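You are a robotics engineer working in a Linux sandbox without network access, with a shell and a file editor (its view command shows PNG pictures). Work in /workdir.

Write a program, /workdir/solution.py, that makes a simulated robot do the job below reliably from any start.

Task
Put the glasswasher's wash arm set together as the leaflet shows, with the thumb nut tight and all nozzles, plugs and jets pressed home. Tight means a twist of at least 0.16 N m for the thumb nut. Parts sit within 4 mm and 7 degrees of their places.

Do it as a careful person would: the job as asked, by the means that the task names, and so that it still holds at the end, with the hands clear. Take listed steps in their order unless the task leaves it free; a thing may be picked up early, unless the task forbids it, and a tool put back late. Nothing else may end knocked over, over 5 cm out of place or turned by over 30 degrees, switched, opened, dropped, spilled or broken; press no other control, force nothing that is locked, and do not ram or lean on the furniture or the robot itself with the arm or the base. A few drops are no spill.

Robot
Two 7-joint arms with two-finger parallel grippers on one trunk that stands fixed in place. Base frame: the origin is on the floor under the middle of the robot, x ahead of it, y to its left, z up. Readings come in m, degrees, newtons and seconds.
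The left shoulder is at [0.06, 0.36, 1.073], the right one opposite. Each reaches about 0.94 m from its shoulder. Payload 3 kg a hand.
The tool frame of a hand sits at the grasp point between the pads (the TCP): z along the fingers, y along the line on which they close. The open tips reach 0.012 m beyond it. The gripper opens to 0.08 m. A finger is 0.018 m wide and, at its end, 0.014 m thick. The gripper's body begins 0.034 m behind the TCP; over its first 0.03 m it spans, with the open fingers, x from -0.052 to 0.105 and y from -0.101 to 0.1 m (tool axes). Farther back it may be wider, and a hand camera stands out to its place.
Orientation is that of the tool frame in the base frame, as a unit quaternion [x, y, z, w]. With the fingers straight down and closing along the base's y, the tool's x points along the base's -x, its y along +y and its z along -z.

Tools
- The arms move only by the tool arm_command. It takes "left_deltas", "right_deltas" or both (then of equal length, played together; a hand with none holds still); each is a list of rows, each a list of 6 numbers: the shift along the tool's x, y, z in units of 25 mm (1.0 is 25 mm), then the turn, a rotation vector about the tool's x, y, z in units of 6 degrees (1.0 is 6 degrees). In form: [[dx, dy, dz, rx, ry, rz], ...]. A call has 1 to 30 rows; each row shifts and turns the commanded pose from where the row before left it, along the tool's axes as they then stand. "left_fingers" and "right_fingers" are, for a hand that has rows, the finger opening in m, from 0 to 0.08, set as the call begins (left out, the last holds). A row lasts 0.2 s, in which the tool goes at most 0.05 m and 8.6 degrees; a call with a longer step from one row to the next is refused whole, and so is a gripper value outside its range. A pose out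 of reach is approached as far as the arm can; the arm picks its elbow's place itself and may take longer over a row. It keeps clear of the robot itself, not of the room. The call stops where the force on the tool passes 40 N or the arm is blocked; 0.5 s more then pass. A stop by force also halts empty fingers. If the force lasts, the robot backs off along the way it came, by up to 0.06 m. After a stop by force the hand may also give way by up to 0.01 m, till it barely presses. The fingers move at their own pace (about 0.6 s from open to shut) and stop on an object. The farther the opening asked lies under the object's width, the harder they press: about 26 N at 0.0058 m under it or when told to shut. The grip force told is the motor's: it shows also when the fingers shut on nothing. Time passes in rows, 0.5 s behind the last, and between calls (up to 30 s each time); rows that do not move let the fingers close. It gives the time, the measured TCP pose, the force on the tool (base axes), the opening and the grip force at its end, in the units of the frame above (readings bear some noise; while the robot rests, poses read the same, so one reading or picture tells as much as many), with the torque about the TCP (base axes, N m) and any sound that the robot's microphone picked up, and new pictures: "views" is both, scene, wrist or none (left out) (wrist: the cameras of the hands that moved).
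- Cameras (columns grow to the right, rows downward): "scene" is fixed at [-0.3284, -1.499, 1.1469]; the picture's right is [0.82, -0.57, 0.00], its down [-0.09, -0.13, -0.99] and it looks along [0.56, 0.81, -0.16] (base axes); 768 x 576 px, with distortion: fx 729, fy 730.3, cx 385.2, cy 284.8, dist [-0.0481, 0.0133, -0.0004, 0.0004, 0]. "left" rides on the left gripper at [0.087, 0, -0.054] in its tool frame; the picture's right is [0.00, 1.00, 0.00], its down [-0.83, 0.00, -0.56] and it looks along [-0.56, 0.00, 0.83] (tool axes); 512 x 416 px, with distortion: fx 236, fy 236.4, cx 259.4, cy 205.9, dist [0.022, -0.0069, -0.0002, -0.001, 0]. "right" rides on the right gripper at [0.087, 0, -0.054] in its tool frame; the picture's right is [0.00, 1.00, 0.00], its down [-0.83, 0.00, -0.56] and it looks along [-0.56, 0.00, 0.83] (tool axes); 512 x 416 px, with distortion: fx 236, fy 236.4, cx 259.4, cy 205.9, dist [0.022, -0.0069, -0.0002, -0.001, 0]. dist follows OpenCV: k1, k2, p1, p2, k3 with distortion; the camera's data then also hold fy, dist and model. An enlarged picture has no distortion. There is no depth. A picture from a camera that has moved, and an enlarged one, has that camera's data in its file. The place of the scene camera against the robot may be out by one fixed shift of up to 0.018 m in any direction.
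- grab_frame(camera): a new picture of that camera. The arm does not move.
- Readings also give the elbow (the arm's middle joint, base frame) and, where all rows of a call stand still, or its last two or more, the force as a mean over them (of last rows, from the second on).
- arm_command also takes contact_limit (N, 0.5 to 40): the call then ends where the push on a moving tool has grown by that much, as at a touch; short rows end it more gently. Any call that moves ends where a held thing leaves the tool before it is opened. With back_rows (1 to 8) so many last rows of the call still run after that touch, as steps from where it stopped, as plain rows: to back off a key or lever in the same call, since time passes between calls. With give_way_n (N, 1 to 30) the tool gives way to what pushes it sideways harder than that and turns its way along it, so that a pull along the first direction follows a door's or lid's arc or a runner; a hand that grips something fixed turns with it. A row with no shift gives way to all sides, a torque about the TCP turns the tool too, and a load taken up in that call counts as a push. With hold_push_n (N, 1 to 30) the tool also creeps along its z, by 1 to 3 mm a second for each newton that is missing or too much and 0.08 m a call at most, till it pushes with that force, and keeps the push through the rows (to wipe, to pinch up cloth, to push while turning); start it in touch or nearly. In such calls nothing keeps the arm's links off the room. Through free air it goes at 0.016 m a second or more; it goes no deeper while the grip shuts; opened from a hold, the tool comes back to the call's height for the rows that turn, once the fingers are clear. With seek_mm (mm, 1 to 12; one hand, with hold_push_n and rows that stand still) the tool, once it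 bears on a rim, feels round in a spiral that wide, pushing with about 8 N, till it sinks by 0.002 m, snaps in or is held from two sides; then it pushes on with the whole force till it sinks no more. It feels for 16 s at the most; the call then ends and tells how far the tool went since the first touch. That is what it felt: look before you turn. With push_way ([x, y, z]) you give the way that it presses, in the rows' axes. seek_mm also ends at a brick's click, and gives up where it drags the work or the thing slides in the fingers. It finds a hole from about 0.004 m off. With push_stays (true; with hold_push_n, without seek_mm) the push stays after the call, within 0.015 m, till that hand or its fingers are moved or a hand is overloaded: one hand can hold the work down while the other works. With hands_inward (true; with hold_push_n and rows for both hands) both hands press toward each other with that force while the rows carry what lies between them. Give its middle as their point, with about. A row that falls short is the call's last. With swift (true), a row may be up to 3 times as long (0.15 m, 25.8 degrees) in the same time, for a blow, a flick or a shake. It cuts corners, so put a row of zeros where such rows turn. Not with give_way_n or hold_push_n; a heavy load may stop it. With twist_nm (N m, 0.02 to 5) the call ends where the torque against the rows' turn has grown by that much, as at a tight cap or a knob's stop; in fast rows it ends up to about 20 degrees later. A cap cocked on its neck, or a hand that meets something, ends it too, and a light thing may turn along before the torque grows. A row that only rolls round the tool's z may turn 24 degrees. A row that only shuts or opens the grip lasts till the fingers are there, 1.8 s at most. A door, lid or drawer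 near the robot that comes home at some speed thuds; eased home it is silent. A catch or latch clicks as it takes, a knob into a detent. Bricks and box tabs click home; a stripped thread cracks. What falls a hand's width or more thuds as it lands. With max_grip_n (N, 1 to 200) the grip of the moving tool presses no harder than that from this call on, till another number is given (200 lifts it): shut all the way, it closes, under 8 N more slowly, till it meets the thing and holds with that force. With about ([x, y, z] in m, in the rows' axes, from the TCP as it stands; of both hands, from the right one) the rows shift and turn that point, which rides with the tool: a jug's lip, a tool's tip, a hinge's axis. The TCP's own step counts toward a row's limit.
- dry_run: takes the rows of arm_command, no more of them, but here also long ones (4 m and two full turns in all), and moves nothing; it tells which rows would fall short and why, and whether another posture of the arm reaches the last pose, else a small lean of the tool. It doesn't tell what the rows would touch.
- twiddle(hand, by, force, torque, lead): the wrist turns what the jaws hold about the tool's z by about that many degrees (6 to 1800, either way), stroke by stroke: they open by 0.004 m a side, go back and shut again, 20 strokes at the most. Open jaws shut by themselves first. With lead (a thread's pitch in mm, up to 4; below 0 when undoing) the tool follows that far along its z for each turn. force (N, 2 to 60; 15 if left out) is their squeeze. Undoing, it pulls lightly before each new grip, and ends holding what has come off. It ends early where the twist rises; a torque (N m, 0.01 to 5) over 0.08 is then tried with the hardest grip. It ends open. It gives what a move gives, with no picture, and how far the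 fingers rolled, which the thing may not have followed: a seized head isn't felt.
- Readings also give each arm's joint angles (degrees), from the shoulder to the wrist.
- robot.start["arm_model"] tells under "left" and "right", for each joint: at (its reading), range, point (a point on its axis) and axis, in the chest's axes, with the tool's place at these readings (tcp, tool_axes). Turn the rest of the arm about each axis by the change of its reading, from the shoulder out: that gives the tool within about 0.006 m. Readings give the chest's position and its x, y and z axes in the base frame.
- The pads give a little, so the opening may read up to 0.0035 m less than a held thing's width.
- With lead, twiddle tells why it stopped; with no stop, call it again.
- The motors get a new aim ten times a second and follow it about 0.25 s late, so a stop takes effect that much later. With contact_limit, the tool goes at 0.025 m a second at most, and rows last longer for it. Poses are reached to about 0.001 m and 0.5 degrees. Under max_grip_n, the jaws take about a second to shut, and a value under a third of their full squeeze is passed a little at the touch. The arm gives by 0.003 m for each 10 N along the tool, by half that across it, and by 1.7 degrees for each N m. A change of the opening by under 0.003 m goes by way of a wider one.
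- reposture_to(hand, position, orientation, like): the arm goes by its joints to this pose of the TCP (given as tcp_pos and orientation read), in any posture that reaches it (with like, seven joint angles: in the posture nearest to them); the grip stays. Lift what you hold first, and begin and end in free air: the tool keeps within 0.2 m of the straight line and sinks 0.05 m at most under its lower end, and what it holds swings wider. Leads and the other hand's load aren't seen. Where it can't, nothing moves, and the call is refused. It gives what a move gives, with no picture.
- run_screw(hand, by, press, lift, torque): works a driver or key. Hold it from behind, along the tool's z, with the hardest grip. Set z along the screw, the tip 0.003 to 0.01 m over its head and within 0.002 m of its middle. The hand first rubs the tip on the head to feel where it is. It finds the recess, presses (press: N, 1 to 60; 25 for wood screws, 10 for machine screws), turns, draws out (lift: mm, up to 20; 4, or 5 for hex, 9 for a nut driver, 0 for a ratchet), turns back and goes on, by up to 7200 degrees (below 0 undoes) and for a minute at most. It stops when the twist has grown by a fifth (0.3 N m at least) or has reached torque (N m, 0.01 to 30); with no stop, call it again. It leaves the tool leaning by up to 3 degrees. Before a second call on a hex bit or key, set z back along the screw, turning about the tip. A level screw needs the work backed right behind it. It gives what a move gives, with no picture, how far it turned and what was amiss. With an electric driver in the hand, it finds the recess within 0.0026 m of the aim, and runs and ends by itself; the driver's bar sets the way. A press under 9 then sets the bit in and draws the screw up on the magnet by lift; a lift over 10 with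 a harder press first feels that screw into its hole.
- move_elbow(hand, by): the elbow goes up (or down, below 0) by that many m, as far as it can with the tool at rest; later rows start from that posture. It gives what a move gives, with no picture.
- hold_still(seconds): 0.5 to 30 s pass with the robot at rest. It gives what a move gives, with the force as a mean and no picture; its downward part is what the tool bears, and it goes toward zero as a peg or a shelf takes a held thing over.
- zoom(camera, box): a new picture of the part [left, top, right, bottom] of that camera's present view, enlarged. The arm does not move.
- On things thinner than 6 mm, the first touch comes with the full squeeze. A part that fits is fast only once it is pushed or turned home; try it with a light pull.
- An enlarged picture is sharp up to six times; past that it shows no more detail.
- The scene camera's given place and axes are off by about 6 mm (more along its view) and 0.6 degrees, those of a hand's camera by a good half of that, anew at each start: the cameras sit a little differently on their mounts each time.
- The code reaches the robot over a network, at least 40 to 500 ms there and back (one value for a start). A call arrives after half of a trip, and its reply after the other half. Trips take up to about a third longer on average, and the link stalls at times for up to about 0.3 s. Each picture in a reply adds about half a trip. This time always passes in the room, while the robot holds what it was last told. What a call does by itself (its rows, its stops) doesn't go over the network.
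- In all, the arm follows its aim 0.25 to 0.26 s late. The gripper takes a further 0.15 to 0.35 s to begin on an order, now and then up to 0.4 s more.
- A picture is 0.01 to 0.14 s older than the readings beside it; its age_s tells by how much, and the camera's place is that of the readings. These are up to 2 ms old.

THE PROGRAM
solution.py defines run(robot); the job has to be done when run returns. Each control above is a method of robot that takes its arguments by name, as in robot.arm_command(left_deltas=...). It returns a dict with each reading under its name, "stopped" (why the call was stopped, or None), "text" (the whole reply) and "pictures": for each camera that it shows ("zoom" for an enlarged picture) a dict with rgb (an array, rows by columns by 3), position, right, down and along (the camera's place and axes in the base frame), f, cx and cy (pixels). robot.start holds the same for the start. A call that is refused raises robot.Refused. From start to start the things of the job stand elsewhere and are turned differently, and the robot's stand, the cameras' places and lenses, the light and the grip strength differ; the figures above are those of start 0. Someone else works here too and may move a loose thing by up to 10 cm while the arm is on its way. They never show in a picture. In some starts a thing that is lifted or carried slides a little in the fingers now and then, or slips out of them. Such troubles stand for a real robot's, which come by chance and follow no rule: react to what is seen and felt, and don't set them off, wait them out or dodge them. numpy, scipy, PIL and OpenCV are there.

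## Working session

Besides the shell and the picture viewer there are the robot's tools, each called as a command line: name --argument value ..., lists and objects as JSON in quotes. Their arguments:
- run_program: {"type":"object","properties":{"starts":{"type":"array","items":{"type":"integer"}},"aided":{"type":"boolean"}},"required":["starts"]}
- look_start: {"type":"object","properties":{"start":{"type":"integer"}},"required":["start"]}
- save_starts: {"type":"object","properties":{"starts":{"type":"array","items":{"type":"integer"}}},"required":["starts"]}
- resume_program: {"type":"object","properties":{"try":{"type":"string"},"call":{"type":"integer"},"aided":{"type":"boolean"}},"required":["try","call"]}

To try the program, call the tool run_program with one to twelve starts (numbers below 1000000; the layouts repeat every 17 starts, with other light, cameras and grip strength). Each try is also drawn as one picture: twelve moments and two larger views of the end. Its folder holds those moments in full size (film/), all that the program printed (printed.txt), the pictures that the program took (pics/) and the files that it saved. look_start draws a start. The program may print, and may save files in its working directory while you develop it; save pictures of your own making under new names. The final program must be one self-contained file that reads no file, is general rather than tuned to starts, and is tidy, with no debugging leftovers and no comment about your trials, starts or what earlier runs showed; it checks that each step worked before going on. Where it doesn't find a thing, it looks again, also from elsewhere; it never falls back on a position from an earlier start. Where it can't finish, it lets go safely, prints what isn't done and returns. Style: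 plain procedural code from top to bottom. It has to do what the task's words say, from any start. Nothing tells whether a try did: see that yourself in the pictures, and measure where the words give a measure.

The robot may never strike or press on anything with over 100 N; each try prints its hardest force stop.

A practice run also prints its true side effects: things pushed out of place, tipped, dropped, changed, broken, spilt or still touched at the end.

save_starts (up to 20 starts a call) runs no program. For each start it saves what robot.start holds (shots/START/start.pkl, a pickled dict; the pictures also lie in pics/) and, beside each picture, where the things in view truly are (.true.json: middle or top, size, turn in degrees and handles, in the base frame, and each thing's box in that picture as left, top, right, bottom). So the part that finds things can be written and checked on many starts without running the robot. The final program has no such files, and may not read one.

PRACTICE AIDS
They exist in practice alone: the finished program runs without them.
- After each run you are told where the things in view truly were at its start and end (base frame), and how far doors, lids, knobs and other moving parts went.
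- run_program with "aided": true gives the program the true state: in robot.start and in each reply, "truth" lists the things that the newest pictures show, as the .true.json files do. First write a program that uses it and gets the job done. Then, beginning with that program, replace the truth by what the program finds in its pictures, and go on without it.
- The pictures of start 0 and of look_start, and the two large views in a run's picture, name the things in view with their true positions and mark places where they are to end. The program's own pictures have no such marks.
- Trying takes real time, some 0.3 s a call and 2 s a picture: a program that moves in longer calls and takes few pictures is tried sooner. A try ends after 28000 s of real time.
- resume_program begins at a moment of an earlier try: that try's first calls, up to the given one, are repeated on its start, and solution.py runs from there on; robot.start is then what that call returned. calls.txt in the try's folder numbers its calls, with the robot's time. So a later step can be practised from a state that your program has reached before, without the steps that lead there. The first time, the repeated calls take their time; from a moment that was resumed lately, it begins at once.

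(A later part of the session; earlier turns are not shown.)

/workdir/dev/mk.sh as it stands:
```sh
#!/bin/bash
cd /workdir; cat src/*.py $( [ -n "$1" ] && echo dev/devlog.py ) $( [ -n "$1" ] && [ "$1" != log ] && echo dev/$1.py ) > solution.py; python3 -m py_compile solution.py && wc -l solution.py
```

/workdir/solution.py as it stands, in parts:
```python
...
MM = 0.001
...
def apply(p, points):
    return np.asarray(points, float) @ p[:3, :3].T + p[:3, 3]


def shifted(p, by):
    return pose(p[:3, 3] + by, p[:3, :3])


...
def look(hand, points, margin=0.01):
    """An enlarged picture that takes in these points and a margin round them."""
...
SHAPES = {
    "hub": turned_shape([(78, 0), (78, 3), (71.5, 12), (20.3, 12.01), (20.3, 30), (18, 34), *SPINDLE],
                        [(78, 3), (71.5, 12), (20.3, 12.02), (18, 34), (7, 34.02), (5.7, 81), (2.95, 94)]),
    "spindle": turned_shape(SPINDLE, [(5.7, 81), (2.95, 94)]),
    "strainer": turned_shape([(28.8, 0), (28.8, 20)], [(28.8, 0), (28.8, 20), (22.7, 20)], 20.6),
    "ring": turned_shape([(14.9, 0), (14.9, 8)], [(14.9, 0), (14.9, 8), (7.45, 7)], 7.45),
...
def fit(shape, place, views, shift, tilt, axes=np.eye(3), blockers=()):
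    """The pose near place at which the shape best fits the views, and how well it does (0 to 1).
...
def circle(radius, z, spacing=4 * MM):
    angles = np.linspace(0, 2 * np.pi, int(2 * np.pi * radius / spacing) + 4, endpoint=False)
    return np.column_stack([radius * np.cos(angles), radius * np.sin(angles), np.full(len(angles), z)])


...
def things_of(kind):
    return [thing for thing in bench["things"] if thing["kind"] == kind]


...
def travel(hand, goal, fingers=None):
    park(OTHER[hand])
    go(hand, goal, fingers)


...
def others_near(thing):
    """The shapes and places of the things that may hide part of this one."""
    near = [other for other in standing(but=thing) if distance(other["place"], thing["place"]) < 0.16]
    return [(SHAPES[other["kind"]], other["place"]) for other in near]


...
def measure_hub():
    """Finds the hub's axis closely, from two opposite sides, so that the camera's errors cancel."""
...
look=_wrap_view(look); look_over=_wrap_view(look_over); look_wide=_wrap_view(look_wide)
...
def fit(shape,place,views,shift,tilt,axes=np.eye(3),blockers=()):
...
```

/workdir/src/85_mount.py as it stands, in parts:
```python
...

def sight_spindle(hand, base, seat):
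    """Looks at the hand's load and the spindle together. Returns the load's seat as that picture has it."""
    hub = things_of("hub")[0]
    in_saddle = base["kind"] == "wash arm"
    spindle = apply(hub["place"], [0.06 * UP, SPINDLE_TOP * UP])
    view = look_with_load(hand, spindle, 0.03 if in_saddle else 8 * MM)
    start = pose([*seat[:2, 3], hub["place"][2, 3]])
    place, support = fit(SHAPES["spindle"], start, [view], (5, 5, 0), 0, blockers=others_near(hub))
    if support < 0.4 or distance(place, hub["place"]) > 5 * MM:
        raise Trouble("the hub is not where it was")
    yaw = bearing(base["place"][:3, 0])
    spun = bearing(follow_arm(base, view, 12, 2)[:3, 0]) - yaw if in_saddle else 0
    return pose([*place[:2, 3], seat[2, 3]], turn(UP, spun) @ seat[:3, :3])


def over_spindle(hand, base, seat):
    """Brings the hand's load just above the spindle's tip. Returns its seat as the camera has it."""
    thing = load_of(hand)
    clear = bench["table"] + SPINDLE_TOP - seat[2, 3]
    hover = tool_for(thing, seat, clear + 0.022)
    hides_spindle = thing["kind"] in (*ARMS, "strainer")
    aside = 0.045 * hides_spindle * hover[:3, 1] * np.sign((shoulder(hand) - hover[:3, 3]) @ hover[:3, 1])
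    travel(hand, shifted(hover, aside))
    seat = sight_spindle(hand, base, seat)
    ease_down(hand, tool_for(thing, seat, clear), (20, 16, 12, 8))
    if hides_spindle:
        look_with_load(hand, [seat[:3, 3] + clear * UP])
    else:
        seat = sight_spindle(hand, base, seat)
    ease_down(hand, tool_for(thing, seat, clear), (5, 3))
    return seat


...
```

```bash
cd /workdir; python3 - <<'E'
import re
p='src/85_mount.py'; s=open(p).read()
s=s.replace('''    travel(hand, shifted(hover, aside))
    seat = sight_spindle(hand, base, seat)
''','''    travel(hand, shifted(hover, aside))
    if not sees_hub(hand):
        measure_hub()
        travel(hand, shifted(hover, aside))
    seat = sight_spindle(hand, base, seat)
''')
s=s.replace('''def sight_spindle(hand, base, seat):''','''def sees_hub(hand):
    """Whether the hand's camera plainly shows the hub where it should be."""
    hub = things_of("hub")[0]
    view = look(hand, apply(hub["place"], circle(0.075, 0.012)), 6 * MM)
    return fit(SHAPES["hub"], hub["place"], [view], (3, 3, 0), 0, blockers=others_near(hub))[1] > 0.47


def sight_spindle(hand, base, seat):''')
open(p,'w').write(s)
E
cat > dev/und.py <<'E'
import ast,builtins,symtable,sys
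src=open('/workdir/solution.py').read(); t=symtable.symtable(src,'s','exec')
G={s.get_name() for s in t.get_symbols() if s.is_assigned() or s.is_imported() or s.is_namespace()}|set(dir(builtins))
used=set()
def walk(t):
    for s in t.get_symbols():
        if s.is_global() and s.is_referenced():
            used.add(s.get_name())
            if s.get_name() not in G: print('undefined',s.get_name(),'in',t.get_name(),t.get_lineno())
        elif t.get_type()=='function' and s.is_local() and not s.is_referenced() and s.get_name()!='_' and not any(s.get_name() in c.get_identifiers() for c in t.get_children()): print('unused local',s.get_name(),t.get_name())
    for c in t.get_children(): walk(c)
walk(t)
print('unused',[g for g in G-set(dir(builtins))-used])
print('long',[(i+1,len(l)) for i,l in enumerate(src.split('\n')) if len(l)>120])
E
dev/mk.sh; python3 dev/und.py; dev/mk.sh log; free -m; nproc
```

```text
2136 solution.py
unused local hand line
unused local corners bar_shape
unused local .0 genexpr
unused local pivot pixel_rates
unused local here pixel_rates
unused local .0 genexpr
unused local .0 genexpr
unused local .0 genexpr
unused local kind things_of
unused local .0 genexpr
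unused local but standing
unused local thing forget
unused local boxes corners_of
unused local .0 genexpr
unused local front route
unused local .0 genexpr
unused local place bodies_of
unused local .0 genexpr
unused local kind resting_poses
unused local known find_small
unused local .0 genexpr
unused local .0 genexpr
unused local .0 genexpr
unused local middles tray_in
unused local .0 genexpr
unused local .0 genexpr
unused local pitches upright_grasps
unused local tips upright_grasps
unused local crown upside_down_grasps
unused local head leaning_grasps
unused local any_hole open_seats
unused local .0 genexpr
unused local .0 genexpr
unused local side inspect_side
unused local .0 genexpr
unused local .0 genexpr
unused local home spin_arms
unused local radius spin_arms
unused local tips spin_arms
unused local end spin_arms
unused local facing spin_arms
unused local .0 genexpr
unused local crown planner
unused local .0 genexpr
unused local .0 genexpr
unused ['run']
long [(354, 124), (365, 123), (368, 132), (547, 125), (771, 123), (929, 126), (1172, 124), (1214, 122), (1405, 122), (1498, 121), (1761, 124), (1934, 126)]
2233 solution.py
               total        used        free      shared  buff/cache   available
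Mem:            3987         349        3488          13         371        3638
Swap:              0           0           0
2
```

run_program --starts '[1,3,5,6,8,13,14]' --aided true

```text
start 1: the program ran to its end; ended at 2105 s after 1005 calls; force stops 0; side effects: arms jet3 is still touched; picture: runs/011_start1/film.png
truly, at the start (base frame, m): spindle hub middle [0.571, 0.126, 0.787], turned -45.0 degrees; intake strainer middle [0.422, 0.349, 0.754], turned 0.0 degrees; bearing ring middle [0.426, 0.206, 0.744], turned 8.0 degrees; bearing ring middle [0.364, 0.24, 0.744], turned 158.0 degrees; wash arm middle [0.555, 0.49, 0.765], turned 0.0 degrees; rinse arm middle [0.555, 0.417, 0.759], turned 0.0 degrees; thumb nut middle [0.575, 0.284, 0.758], turned 28.0 degrees; wash nozzle middle [0.564, -0.301, 0.756], turned -144.0 degrees; wash nozzle middle [0.582, -0.226, 0.756], turned 17.0 degrees; wash nozzle middle [0.504, -0.234, 0.756], turned 38.0 degrees; wash nozzle middle [0.589, -0.017, 0.752], turned 22.0 degrees; wash nozzle middle [0.513, -0.169, 0.756], turned 83.0 degrees; wash nozzle middle [0.664, -0.312, 0.756], turned 61.0 degrees; flushing plug middle [0.774, -0.165, 0.751], turned -158.0 degrees; flushing plug middle [0.615, -0.318, 0.755], turned 56.0 degrees; rinse jet middle [0.366, 0.187, 0.751], turned -138.0 degrees
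truly, at the end (base frame, m): spindle hub middle [0.569, 0.124, 0.787], turned -44.0 degrees; intake strainer middle [0.569, 0.123, 0.762], turned -142.0 degrees; bearing ring middle [0.569, 0.124, 0.778], turned 50.0 degrees; bearing ring middle [0.569, 0.124, 0.816], turned 78.0 degrees; wash arm middle [0.569, 0.124, 0.795], turned -45.0 degrees; rinse arm middle [0.569, 0.124, 0.805], turned -138.0 degrees; thumb nut middle [0.569, 0.124, 0.835], turned 157.0 degrees; wash nozzle middle [0.521, 0.172, 0.801], turned -70.0 degrees; wash nozzle middle [0.639, 0.054, 0.8], turned 60.0 degrees; wash nozzle middle [0.618, 0.075, 0.8], turned 98.0 degrees; wash nozzle middle [0.598, 0.095, 0.801], turned 66.0 degrees; wash nozzle middle [0.541, 0.152, 0.8], turned 129.0 degrees; wash nozzle middle [0.5, 0.193, 0.8], turned 139.0 degrees; flushing plug middle [0.478, 0.215, 0.8], turned 157.0 degrees; flushing plug middle [0.661, 0.031, 0.8], turned 145.0 degrees; rinse jet middle [0.612, 0.163, 0.815], turned 141.0 degrees
Trouble: the strainer is not on the spindle.
Trouble: the strainer is not on the spindle.
Trouble: the strainer is not where it was.
Trouble: the plug is not where it was.
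Trouble: the plug is not where it was.
Trouble: the plug is not where it was.
Trouble: the fingers did not get hold of the plug.
Trouble: the fingers did not get hold of the plug.
dev cap reached

start 3: the program ran to its end; ended at 989 s after 623 calls; force stops 0; side effects: none; picture: runs/011_start3/film.png
truly, at the start (base frame, m): spindle hub middle [0.593, 0.063, 0.787], turned 15.0 degrees; intake strainer middle [0.705, 0.285, 0.754], turned -90.0 degrees; bearing ring middle [0.582, 0.322, 0.748], turned 147.0 degrees; bearing ring middle [0.457, 0.098, 0.744], turned 93.0 degrees; wash arm middle [0.517, 0.376, 0.767], turned -123.0 degrees; rinse arm middle [0.536, 0.2, 0.752], turned -4.0 degrees; thumb nut middle [0.444, -0.077, 0.754], turned -117.0 degrees; wash nozzle middle [0.75, -0.431, 0.752], turned -122.0 degrees; wash nozzle middle [0.678, -0.296, 0.756], turned -138.0 degrees; wash nozzle middle [0.459, -0.362, 0.756], turned -66.0 degrees; wash nozzle middle [0.539, -0.229, 0.756], turned 145.0 degrees; wash nozzle middle [0.616, -0.143, 0.756], turned 50.0 degrees; wash nozzle middle [0.512, -0.142, 0.756], turned 41.0 degrees; flushing plug middle [0.471, -0.235, 0.755], turned 135.0 degrees; flushing plug middle [0.466, -0.173, 0.755], turned 73.0 degrees; rinse jet middle [0.417, -0.411, 0.751], turned -2.0 degrees
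truly, at the end (base frame, m): spindle hub middle [0.593, 0.063, 0.787], turned 15.0 degrees; intake strainer middle [0.593, 0.064, 0.762], turned -120.0 degrees; bearing ring middle [0.603, 0.298, 0.748], turned 156.0 degrees; bearing ring middle [0.593, 0.063, 0.778], turned 126.0 degrees; wash arm middle [0.517, 0.376, 0.767], turned -123.0 degrees; rinse arm middle [0.536, 0.2, 0.752], turned -4.0 degrees; thumb nut middle [0.444, -0.077, 0.754], turned -117.0 degrees; wash nozzle middle [0.75, -0.431, 0.752], turned -122.0 degrees; wash nozzle middle [0.678, -0.296, 0.756], turned -138.0 degrees; wash nozzle middle [0.459, -0.362, 0.756], turned -66.0 degrees; wash nozzle middle [0.539, -0.229, 0.756], turned 145.0 degrees; wash nozzle middle [0.616, -0.143, 0.756], turned 50.0 degrees; wash nozzle middle [0.512, -0.142, 0.756], turned 41.0 degrees; flushing plug middle [0.471, -0.235, 0.755], turned 135.0 degrees; flushing plug middle [0.466, -0.173, 0.755], turned 73.0 degrees; rinse jet middle [0.417, -0.411, 0.751], turned -2.0 degrees
Trouble: the fingers did not get hold of the ring.
Trouble: the ring is not where it was.
Trouble: the ring is not where it was.
Trouble: the hub is not where it was.
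Trouble: the ring could not be brought to its place.
Trouble: the ring is not where it was.
Trouble: the ring is not where it was.
Stopped: too many attempts have failed. Not fitted: 1 x wash arm, 1 x rinse arm, 6 x nozzle, 2 x plug, 4 x jet, 1 x nut, 2 x ring.

start 5: the program ran to its end; ended at 945 s after 485 calls; force stops 0; side effects: none; picture: runs/011_start5/film.png
truly, at the start (base frame, m): spindle hub middle [0.555, -0.066, 0.787], turned -6.0 degrees; intake strainer middle [0.637, 0.089, 0.75], turned -69.0 degrees; bearing ring middle [0.431, 0.248, 0.748], turned 12.0 degrees; bearing ring middle [0.5, 0.242, 0.748], turned 159.0 degrees; wash arm middle [0.6, 0.427, 0.763], turned -159.0 degrees; rinse arm middle [0.685, 0.24, 0.76], turned -12.0 degrees; thumb nut middle [0.4, -0.013, 0.754], turned -41.0 degrees; wash nozzle middle [0.363, -0.529, 0.752], turned 32.0 degrees; wash nozzle middle [0.607, -0.2, 0.752], turned -99.0 degrees; wash nozzle middle [0.454, -0.311, 0.756], turned 60.0 degrees; wash nozzle middle [0.482, -0.514, 0.752], turned -2.0 degrees; wash nozzle middle [0.682, -0.012, 0.752], turned -146.0 degrees; wash nozzle middle [0.389, -0.19, 0.747], turned -174.0 degrees; flushing plug middle [0.492, -0.398, 0.755], turned -155.0 degrees; flushing plug middle [0.349, -0.215, 0.751], turned -155.0 degrees; rinse jet middle [0.7, -0.18, 0.751], turned 104.0 degrees
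truly, at the end (base frame, m): spindle hub middle [0.555, -0.066, 0.787], turned -6.0 degrees; intake strainer middle [0.556, -0.065, 0.762], turned -75.0 degrees; bearing ring middle [0.431, 0.248, 0.748], turned 12.0 degrees; bearing ring middle [0.556, -0.066, 0.778], turned 109.0 degrees; wash arm middle [0.507, -0.067, 0.765], turned -80.0 degrees; rinse arm middle [0.685, 0.24, 0.76], turned -12.0 degrees; thumb nut middle [0.4, -0.013, 0.754], turned -41.0 degrees; wash nozzle middle [0.363, -0.529, 0.752], turned 32.0 degrees; wash nozzle middle [0.607, -0.2, 0.752], turned -99.0 degrees; wash nozzle middle [0.454, -0.311, 0.756], turned 60.0 degrees; wash nozzle middle [0.482, -0.514, 0.752], turned -2.0 degrees; wash nozzle middle [0.682, -0.012, 0.752], turned -146.0 degrees; wash nozzle middle [0.389, -0.19, 0.747], turned -174.0 degrees; flushing plug middle [0.492, -0.398, 0.755], turned -155.0 degrees; flushing plug middle [0.349, -0.215, 0.751], turned -155.0 degrees; rinse jet middle [0.7, -0.18, 0.751], turned 104.0 degrees
Trouble: the ring caught on the spindle.
Trouble: the left hand was stopped on its way (out of reach).
Trouble: the left hand was stopped on its way (out of reach).
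Trouble: the left hand was stopped on its way (out of reach).
Trouble: the left hand was stopped on its way (out of reach).
Trouble: no loose wash arm is to be seen.
Trouble: no loose wash arm is to be seen.
Trouble: the wash arm is not where it was.
Stopped: too many attempts have failed. Not fitted: 1 x wash arm, 1 x rinse arm, 6 x nozzle, 2 x plug, 4 x jet, 1 x nut, 1 x ring.

start 6: the program ran to its end; ended at 1677 s after 1006 calls; force stops 0; side effects: none; picture: runs/011_start6/film.png
truly, at the start (base frame, m): spindle hub middle [0.564, 0.064, 0.787], turned -67.0 degrees; intake strainer middle [0.603, 0.543, 0.75], turned -40.0 degrees; bearing ring middle [0.41, 0.137, 0.744], turned 9.0 degrees; bearing ring middle [0.671, 0.315, 0.748], turned 83.0 degrees; wash arm middle [0.474, 0.33, 0.765], turned 73.0 degrees; rinse arm middle [0.69, 0.358, 0.76], turned 15.0 degrees; thumb nut middle [0.597, 0.235, 0.758], turned 161.0 degrees; wash nozzle middle [0.652, -0.222, 0.756], turned 107.0 degrees; wash nozzle middle [0.393, 0.054, 0.752], turned 53.0 degrees; wash nozzle middle [0.659, -0.156, 0.756], turned 102.0 degrees; wash nozzle middle [0.494, -0.151, 0.756], turned -164.0 degrees; wash nozzle middle [0.569, -0.344, 0.756], turned 81.0 degrees; wash nozzle middle [0.357, -0.244, 0.752], turned -68.0 degrees; flushing plug middle [0.424, -0.294, 0.755], turned -54.0 degrees; flushing plug middle [0.375, -0.15, 0.751], turned 72.0 degrees; rinse jet middle [0.517, -0.083, 0.751], turned -124.0 degrees
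truly, at the end (base frame, m): spindle hub middle [0.564, 0.064, 0.787], turned -67.0 degrees; intake strainer middle [0.564, 0.064, 0.762], turned -87.0 degrees; bearing ring middle [0.564, 0.064, 0.778], turned -54.0 degrees; bearing ring middle [0.564, 0.064, 0.816], turned -114.0 degrees; wash arm middle [0.564, 0.065, 0.795], turned 15.0 degrees; rinse arm middle [0.564, 0.065, 0.805], turned 103.0 degrees; thumb nut middle [0.564, 0.064, 0.835], turned -115.0 degrees; wash nozzle middle [0.498, 0.047, 0.8], turned 62.0 degrees; wash nozzle middle [0.603, 0.075, 0.801], turned -23.0 degrees; wash nozzle middle [0.631, 0.082, 0.801], turned 56.0 degrees; wash nozzle middle [0.526, 0.054, 0.8], turned 136.0 degrees; wash nozzle middle [0.659, 0.09, 0.8], turned 50.0 degrees; wash nozzle middle [0.47, 0.039, 0.801], turned -113.0 degrees; flushing plug middle [0.439, 0.031, 0.8], turned 173.0 degrees; flushing plug middle [0.69, 0.098, 0.799], turned 91.0 degrees; rinse jet middle [0.578, 0.008, 0.814], turned 89.0 degrees
Trouble: the rinse arm has slipped out of the fingers.
Trouble: the plug did not go into its hole.
Trouble: the plug did not go into its hole.
Trouble: the jet did not go into its hole.
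The wash arm set is together.
dev cap reached

start 8: the program ran to its end; ended at 1615 s after 1012 calls; force stops 0; side effects: arms jet1 is still touched; picture: runs/011_start8/film.png
truly, at the start (base frame, m): spindle hub middle [0.641, 0.053, 0.787], turned -89.0 degrees; intake strainer middle [0.716, 0.191, 0.75], turned 147.0 degrees; bearing ring middle [0.517, -0.025, 0.744], turned 40.0 degrees; bearing ring middle [0.692, 0.333, 0.748], turned 54.0 degrees; wash arm middle [0.629, 0.511, 0.763], turned -170.0 degrees; rinse arm middle [0.627, 0.279, 0.758], turned 90.0 degrees; thumb nut middle [0.489, 0.174, 0.754], turned 177.0 degrees; wash nozzle middle [0.51, -0.078, 0.752], turned 83.0 degrees; wash nozzle middle [0.503, -0.422, 0.747], turned -179.0 degrees; wash nozzle middle [0.744, -0.061, 0.752], turned 65.0 degrees; wash nozzle middle [0.456, -0.221, 0.752], turned -63.0 degrees; wash nozzle middle [0.689, -0.291, 0.756], turned 148.0 degrees; wash nozzle middle [0.516, -0.295, 0.756], turned -80.0 degrees; flushing plug middle [0.527, -0.133, 0.755], turned 33.0 degrees; flushing plug middle [0.784, -0.226, 0.755], turned -147.0 degrees; rinse jet middle [0.733, -0.094, 0.746], turned -178.0 degrees
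truly, at the end (base frame, m): spindle hub middle [0.565, 0.074, 0.787], turned -85.0 degrees; intake strainer middle [0.565, 0.074, 0.762], turned 140.0 degrees; bearing ring middle [0.566, 0.074, 0.778], turned 52.0 degrees; bearing ring middle [0.566, 0.074, 0.816], turned -35.0 degrees; wash arm middle [0.566, 0.074, 0.795], turned 134.0 degrees; rinse arm middle [0.566, 0.074, 0.805], turned 42.0 degrees; thumb nut middle [0.565, 0.074, 0.835], turned -122.0 degrees; wash nozzle middle [0.594, 0.046, 0.8], turned 142.0 degrees; wash nozzle middle [0.497, 0.144, 0.801], turned -68.0 degrees; wash nozzle middle [0.538, 0.103, 0.8], turned -23.0 degrees; wash nozzle middle [0.614, 0.025, 0.801], turned -140.0 degrees; wash nozzle middle [0.634, 0.004, 0.8], turned -124.0 degrees; wash nozzle middle [0.517, 0.123, 0.801], turned -38.0 degrees; flushing plug middle [0.475, 0.167, 0.8], turned 94.0 degrees; flushing plug middle [0.657, -0.019, 0.8], turned -74.0 degrees; rinse jet middle [0.733, -0.094, 0.746], turned -178.0 degrees
Trouble: the hub is not where it was.
Trouble: the rinse arm is not where it was.
Trouble: the jet is not where it was.
Trouble: the jet is not where it was.
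Trouble: the jet is not where it was.
Trouble: the jet did not go into its hole.
dev cap reached

start 13: the program ran to its end; ended at 448 s after 282 calls; force stops 0; side effects: none; picture: runs/011_start13/film.png
truly, at the start (base frame, m): spindle hub middle [0.606, 0.101, 0.787], turned 173.0 degrees; intake strainer middle [0.453, 0.103, 0.75], turned 90.0 degrees; bearing ring middle [0.428, 0.029, 0.744], turned -52.0 degrees; bearing ring middle [0.554, 0.247, 0.748], turned 70.0 degrees; wash arm middle [0.603, 0.507, 0.764], turned 13.0 degrees; rinse arm middle [0.363, 0.284, 0.751], turned 90.0 degrees; thumb nut middle [0.575, 0.315, 0.758], turned -94.0 degrees; wash nozzle middle [0.616, -0.449, 0.752], turned -47.0 degrees; wash nozzle middle [0.534, -0.049, 0.752], turned 92.0 degrees; wash nozzle middle [0.519, -0.012, 0.752], turned -157.0 degrees; wash nozzle middle [0.412, -0.07, 0.752], turned 37.0 degrees; wash nozzle middle [0.555, -0.207, 0.756], turned -141.0 degrees; wash nozzle middle [0.78, -0.229, 0.747], turned 116.0 degrees; flushing plug middle [0.401, -0.313, 0.755], turned -145.0 degrees; flushing plug middle [0.676, -0.457, 0.751], turned -115.0 degrees; rinse jet middle [0.566, -0.313, 0.755], turned 130.0 degrees
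truly, at the end (base frame, m): spindle hub middle [0.606, 0.101, 0.787], turned 173.0 degrees; intake strainer middle [0.606, 0.101, 0.762], turned 106.0 degrees; bearing ring middle [0.428, 0.029, 0.744], turned -52.0 degrees; bearing ring middle [0.606, 0.101, 0.778], turned 85.0 degrees; wash arm middle [0.606, 0.101, 0.795], turned -42.0 degrees; rinse arm middle [0.363, 0.284, 0.751], turned 90.0 degrees; thumb nut middle [0.575, 0.315, 0.758], turned -94.0 degrees; wash nozzle middle [0.616, -0.449, 0.752], turned -47.0 degrees; wash nozzle middle [0.534, -0.049, 0.752], turned 92.0 degrees; wash nozzle middle [0.519, -0.012, 0.752], turned -157.0 degrees; wash nozzle middle [0.412, -0.07, 0.752], turned 37.0 degrees; wash nozzle middle [0.555, -0.207, 0.756], turned -141.0 degrees; wash nozzle middle [0.78, -0.229, 0.747], turned 116.0 degrees; flushing plug middle [0.401, -0.313, 0.755], turned -145.0 degrees; flushing plug middle [0.676, -0.457, 0.751], turned -115.0 degrees; rinse jet middle [0.566, -0.313, 0.755], turned 130.0 degrees
Trouble: the rinse arm cannot be gripped where it is.
Trouble: the rinse arm cannot be gripped where it is.
Trouble: the rinse arm cannot be gripped where it is.
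Trouble: the rinse arm cannot be gripped where it is.
Trouble: the rinse arm cannot be gripped where it is.
Trouble: the rinse arm cannot be gripped where it is.
Trouble: the rinse arm cannot be gripped where it is.
Stopped: too many attempts have failed. Not fitted: 1 x rinse arm, 6 x nozzle, 2 x plug, 4 x jet, 1 x nut, 1 x ring.

start 14: the program ran to its end; ended at 406 s after 233 calls; force stops 0; side effects: none; picture: runs/011_start14/film.png
truly, at the start (base frame, m): spindle hub middle [0.547, 0.024, 0.787], turned -175.0 degrees; intake strainer middle [0.576, 0.309, 0.754], turned 2.0 degrees; bearing ring middle [0.498, 0.154, 0.744], turned 65.0 degrees; bearing ring middle [0.511, 0.56, 0.744], turned 35.0 degrees; wash arm middle [0.526, 0.437, 0.766], turned 0.0 degrees; rinse arm middle [0.327, 0.186, 0.747], turned -82.0 degrees; thumb nut middle [0.399, 0.108, 0.754], turned -84.0 degrees; wash nozzle middle [0.414, 0.028, 0.752], turned -46.0 degrees; wash nozzle middle [0.514, -0.268, 0.756], turned 49.0 degrees; wash nozzle middle [0.638, -0.3, 0.756], turned 52.0 degrees; wash nozzle middle [0.699, -0.208, 0.752], turned 0.0 degrees; wash nozzle middle [0.437, -0.049, 0.752], turned -120.0 degrees; flushing plug middle [0.583, -0.378, 0.755], turned -105.0 degrees; flushing plug middle [0.455, -0.246, 0.756], turned -118.0 degrees; rinse jet middle [0.57, -0.13, 0.755], turned -6.0 degrees; rinse jet middle [0.615, -0.141, 0.755], turned 113.0 degrees
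truly, at the end (base frame, m): spindle hub middle [0.547, 0.024, 0.787], turned -175.0 degrees; intake strainer middle [0.526, 0.321, 0.754], turned 0.0 degrees; bearing ring middle [0.498, 0.154, 0.744], turned 65.0 degrees; bearing ring middle [0.511, 0.56, 0.744], turned 35.0 degrees; wash arm middle [0.526, 0.437, 0.766], turned 0.0 degrees; rinse arm middle [0.327, 0.186, 0.747], turned -82.0 degrees; thumb nut middle [0.399, 0.108, 0.754], turned -84.0 degrees; wash nozzle middle [0.414, 0.028, 0.752], turned -46.0 degrees; wash nozzle middle [0.327, -0.276, 0.752], turned 130.0 degrees; wash nozzle middle [0.514, -0.268, 0.756], turned 49.0 degrees; wash nozzle middle [0.638, -0.3, 0.756], turned 52.0 degrees; wash nozzle middle [0.699, -0.208, 0.752], turned 0.0 degrees; wash nozzle middle [0.437, -0.049, 0.752], turned -120.0 degrees; flushing plug middle [0.583, -0.378, 0.755], turned -105.0 degrees; flushing plug middle [0.455, -0.246, 0.756], turned -118.0 degrees; rinse jet middle [0.316, -0.314, 0.751], turned -72.0 degrees
Trouble: the fingers did not get hold of the strainer.
Trouble: the strainer is not where it was.
Trouble: the strainer is not where it was.
Trouble: the strainer is not where it was.
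Trouble: the strainer is not where it was.
Trouble: the strainer is not where it was.
Trouble: the strainer is not where it was.
Stopped: too many attempts have failed. Not fitted: 1 x wash arm, 1 x rinse arm, 1 x strainer, 6 x nozzle, 2 x plug, 4 x jet, 1 x nut, 2 x ring.
```

```bash
cd /workdir; tail -qn1 runs/011_start*/log.txt; grep -n TROUBLE runs/011_start*/log.txt | sed 's/runs.011_//; s/.log.txt//' | cut -c1-130; cat dev/lg.sh; grep -h DRY runs/011_start*/log.txt | head -5 | cut -c1-700
```

```text
calls 1001 views 247 cpu 294.5968 wall 4416.5612 rss 303 {'hold_still': [1.0, 1.0], 'arm_command': [641.0, 3070.0], 'grab_frame': [4.0, 8.0], 'zoom': [353.0, 745.0], 'twiddle': [2.0, 212.0]}
calls 282 views 70 cpu 150.5179 wall 932.9823 rss 299 {'hold_still': [1.0, 1.0], 'arm_command': [125.0, 454.0], 'grab_frame': [4.0, 9.0], 'zoom': [152.0, 204.0]}
calls 233 views 56 cpu 136.4409 wall 778.856 rss 306 {'hold_still': [1.0, 1.0], 'arm_command': [90.0, 331.0], 'grab_frame': [4.0, 8.0], 'zoom': [138.0, 192.0]}
calls 623 views 142 cpu 291.978 wall 1802.9592 rss 310 {'hold_still': [1.0, 1.0], 'arm_command': [310.0, 942.0], 'grab_frame': [4.0, 8.0], 'zoom': [308.0, 457.0]}
calls 485 views 104 cpu 284.4989 wall 1610.9603 rss 305 {'hold_still': [1.0, 1.0], 'arm_command': [222.0, 843.0], 'grab_frame': [4.0, 9.0], 'zoom': [258.0, 387.0]}
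calls 1001 views 246 cpu 245.7712 wall 4454.6711 rss 299 {'hold_still': [1.0, 1.0], 'arm_command': [690.0, 3405.0], 'grab_frame': [4.0, 8.0], 'zoom': [304.0, 498.0], 'twiddle': [2.0, 194.0]}
calls 1001 views 240 cpu 236.0144 wall 4222.1769 rss 299 {'hold_still': [1.0, 1.0], 'arm_command': [672.0, 3234.0], 'grab_frame': [4.0, 8.0], 'zoom': [322.0, 478.0], 'twiddle': [2.0, 207.0]}
start1:112:  !! TROUBLE slide_on the strainer is not on the spindle
start1:248:  !! TROUBLE slide_on the strainer is not on the spindle
start1:289:   !! TROUBLE examine the strainer is not where it was
start1:1234:   !! TROUBLE examine the plug is not where it was
start1:1280:   !! TROUBLE examine the plug is not where it was
start1:1326:   !! TROUBLE examine the plug is not where it was
start1:1380:  !! TROUBLE take the fingers did not get hold of the plug
start1:1434:  !! TROUBLE take the fingers did not get hold of the plug
start13:173: !! TROUBLE add_part the rinse arm cannot be gripped where it is
start13:211: !! TROUBLE add_part the rinse arm cannot be gripped where it is
start13:248: !! TROUBLE add_part the rinse arm cannot be gripped where it is
start13:285: !! TROUBLE add_part the rinse arm cannot be gripped where it is
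start13:322: !! TROUBLE add_part the rinse arm cannot be gripped where it is
start13:359: !! TROUBLE add_part the rinse arm cannot be gripped where it is
start13:396: !! TROUBLE add_part the rinse arm cannot be gripped where it is
start14:66:  !! TROUBLE take the fingers did not get hold of the strainer
start14:108:   !! TROUBLE examine the strainer is not where it was
start14:150:   !! TROUBLE examine the strainer is not where it was
start14:192:   !! TROUBLE examine the strainer is not where it was
start14:234:   !! TROUBLE examine the strainer is not where it was
start14:276:   !! TROUBLE examine the strainer is not where it was
start14:318:   !! TROUBLE examine the strainer is not where it was
start3:100:  !! TROUBLE take the fingers did not get hold of the ring
start3:188:   !! TROUBLE examine the ring is not where it was
start3:229:   !! TROUBLE examine the ring is not where it was
start3:333:  !! TROUBLE slide_on the hub is not where it was
start3:749: !! TROUBLE add_part the ring could not be brought to its place
start3:848:   !! TROUBLE examine the ring is not where it was
start3:915:   !! TROUBLE examine the ring is not where it was
start5:118:  !! TROUBLE slide_on the ring caught on the spindle
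start5:215:  !! TROUBLE slide_on the left hand was stopped on its way (out of reach)
start5:276:  !! TROUBLE slide_on the left hand was stopped on its way (out of reach)
start5:338:  !! TROUBLE slide_on the left hand was stopped on its way (out of reach)
start5:400:  !! TROUBLE slide_on the left hand was stopped on its way (out of reach)
start5:487: !! TROUBLE add_part no loose wash arm is to be seen
start5:571: !! TROUBLE add_part no loose wash arm is to be seen
start5:638:   !! TROUBLE examine the wash arm is not where it was
start6:172:  !! TROUBLE take the rinse arm has slipped out of the fingers
start6:895:  !! TROUBLE insert the plug did not go into its hole
start6:1069:  !! TROUBLE insert the plug did not go into its hole
start6:1568:  !! TROUBLE insert the jet did not go into its hole
start8:52:  !! TROUBLE measure_hub the hub is not where it was
start8:901:   !! TROUBLE peg_over_hole the rinse arm is not where it was
start8:1069:   !! TROUBLE peg_height the jet is not where it was
start8:1187:   !! TROUBLE peg_height the jet is not where it was
start8:1398:   !! TROUBLE peg_height the jet is not where it was
start8:1577:  !! TROUBLE insert the jet did not go into its hole
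#!/bin/bash
# lg.sh RUN START [from-call to-call] -> compact log
f=/workdir/runs/$1_start$2/log.txt
awk -v a=${3:-0} -v b=${4:-99999} '{ if (match($0,/#[0-9]+ t=/)) n=substr($0,RSTART+1,RLENGTH-4)+0; if (n>=a && n<=b) print }' $f | sed -E "s/ q\[[^]]*\]//g; s/ T\[[^]]*\]//g; s/, /,/g; s/ t=[0-9.]+//; s/contact_limit/cl/; s/stopped in row ([0-9]+).*as much as was asked.*/TOUCH\1/; s/ g[0-9.]+ / /; s/fit look_with_load/ih/; s/fit follow_arm/fa/; s/push_way=[^ ]*//" | cut -c1-${W:-190}
  DRY left P[567.1, 130.9, 885.1]z[0.19, -0.646, -0.739]y104.1 outward 0.4394 dict_items([('stopped', None), ('text', 'every row is in reach'), ('every row is in reach', ''), ('truth', [{'name': 'spindle hub', 'centre': [0.569, 0.124, 0.787], 'size': [0.156, 0.156, 0.094], 'yaw': -44.0, 'tilt': 0, 'foot_top_z': [0.74, 0.834]}, {'name': 'intake strainer', 'centre': [0.568, 0.131, 0.774], 'size': [0.058, 0.058, 0.02], 'yaw': -145.0, 'tilt': 29, 'foot_top_z': [0.746, 0.803]}, {'name': 'bearing ring', 'centre': [0.569, 0.125, 0.818], 'size': [0.03, 0.029, 0.008], 'yaw': 30.0, 'tilt': 19, 'foot_top_z': [0.809, 0.828]}, {'name': 'bearing ring', 'centre': [0.364, 0.24, 0.744],
  DRY right P[560.3, -177.5, 802.4]z[-0.633, 0.366, -0.682]y150.0 outward -0.4697 dict_items([('stopped', None), ('text', 'every row is in reach'), ('every row is in reach', ''), ('truth', [{'name': 'spindle hub', 'centre': [0.569, 0.124, 0.787], 'size': [0.156, 0.156, 0.094], 'yaw': -44.0, 'tilt': 0, 'foot_top_z': [0.74, 0.834]}, {'name': 'intake strainer', 'centre': [0.569, 0.123, 0.762], 'size': [0.058, 0.058, 0.02], 'yaw': -142.0, 'tilt': 0, 'foot_top_z': [0.752, 0.772]}, {'name': 'bearing ring', 'centre': [0.569, 0.124, 0.778], 'size': [0.03, 0.029, 0.008], 'yaw': 48.0, 'tilt': 0, 'foot_top_z': [0.774, 0.782]}, {'name': 'bearing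 ring', 'centre': [0.569, 0.124, 0.816], 
  DRY left P[547.1, -169.8, 815.5]z[0.613, -0.353, -0.707]y-29.9 outward 0.6744 dict_items([('stopped', None), ('text', 'every row is in reach'), ('every row is in reach', ''), ('truth', [{'name': 'spindle hub', 'centre': [0.569, 0.124, 0.787], 'size': [0.156, 0.156, 0.094], 'yaw': -44.0, 'tilt': 0, 'foot_top_z': [0.74, 0.834]}, {'name': 'intake strainer', 'centre': [0.569, 0.123, 0.762], 'size': [0.058, 0.058, 0.02], 'yaw': -142.0, 'tilt': 0, 'foot_top_z': [0.752, 0.772]}, {'name': 'bearing ring', 'centre': [0.569, 0.124, 0.778], 'size': [0.03, 0.029, 0.008], 'yaw': 48.0, 'tilt': 0, 'foot_top_z': [0.774, 0.782]}, {'name': 'bearing ring', 'centre': [0.569, 0.124, 0.816], 
  DRY right P[481.4, 222.9, 857.5]z[0.744, -0.487, -0.458]y-33.8 outward 0.0408 dict_items([('stopped', None), ('text', 'every row is in reach'), ('every row is in reach', ''), ('truth', [{'name': 'spindle hub', 'centre': [0.569, 0.124, 0.787], 'size': [0.156, 0.156, 0.094], 'yaw': -44.0, 'tilt': 0, 'foot_top_z': [0.74, 0.834]}, {'name': 'intake strainer', 'centre': [0.569, 0.123, 0.762], 'size': [0.058, 0.058, 0.02], 'yaw': -142.0, 'tilt': 0, 'foot_top_z': [0.752, 0.772]}, {'name': 'bearing ring', 'centre': [0.569, 0.124, 0.778], 'size': [0.03, 0.029, 0.008], 'yaw': 48.0, 'tilt': 0, 'foot_top_z': [0.774, 0.782]}, {'name': 'bearing ring', 'centre': [0.569, 0.124, 0.816], 
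  DRY right P[690.2, -231.3, 815.3]z[0.707, -0.0, -0.707]y-0.0 outward 0.6927 dict_items([('stopped', None), ('text', 'every row is in reach'), ('every row is in reach', ''), ('truth', [{'name': 'spindle hub', 'centre': [0.564, 0.064, 0.787], 'size': [0.156, 0.156, 0.094], 'yaw': -67.0, 'tilt': 0, 'foot_top_z': [0.74, 0.834]}, {'name': 'intake strainer', 'centre': [0.564, 0.064, 0.762], 'size': [0.058, 0.058, 0.02], 'yaw': -87.0, 'tilt': 0, 'foot_top_z': [0.752, 0.772]}, {'name': 'bearing ring', 'centre': [0.564, 0.064, 0.778], 'size': [0.03, 0.029, 0.008], 'yaw': -53.0, 'tilt': 0, 'foot_top_z': [0.774, 0.782]}, {'name': 'bearing ring', 'centre': [0.564, 0.064, 0.816], 
```

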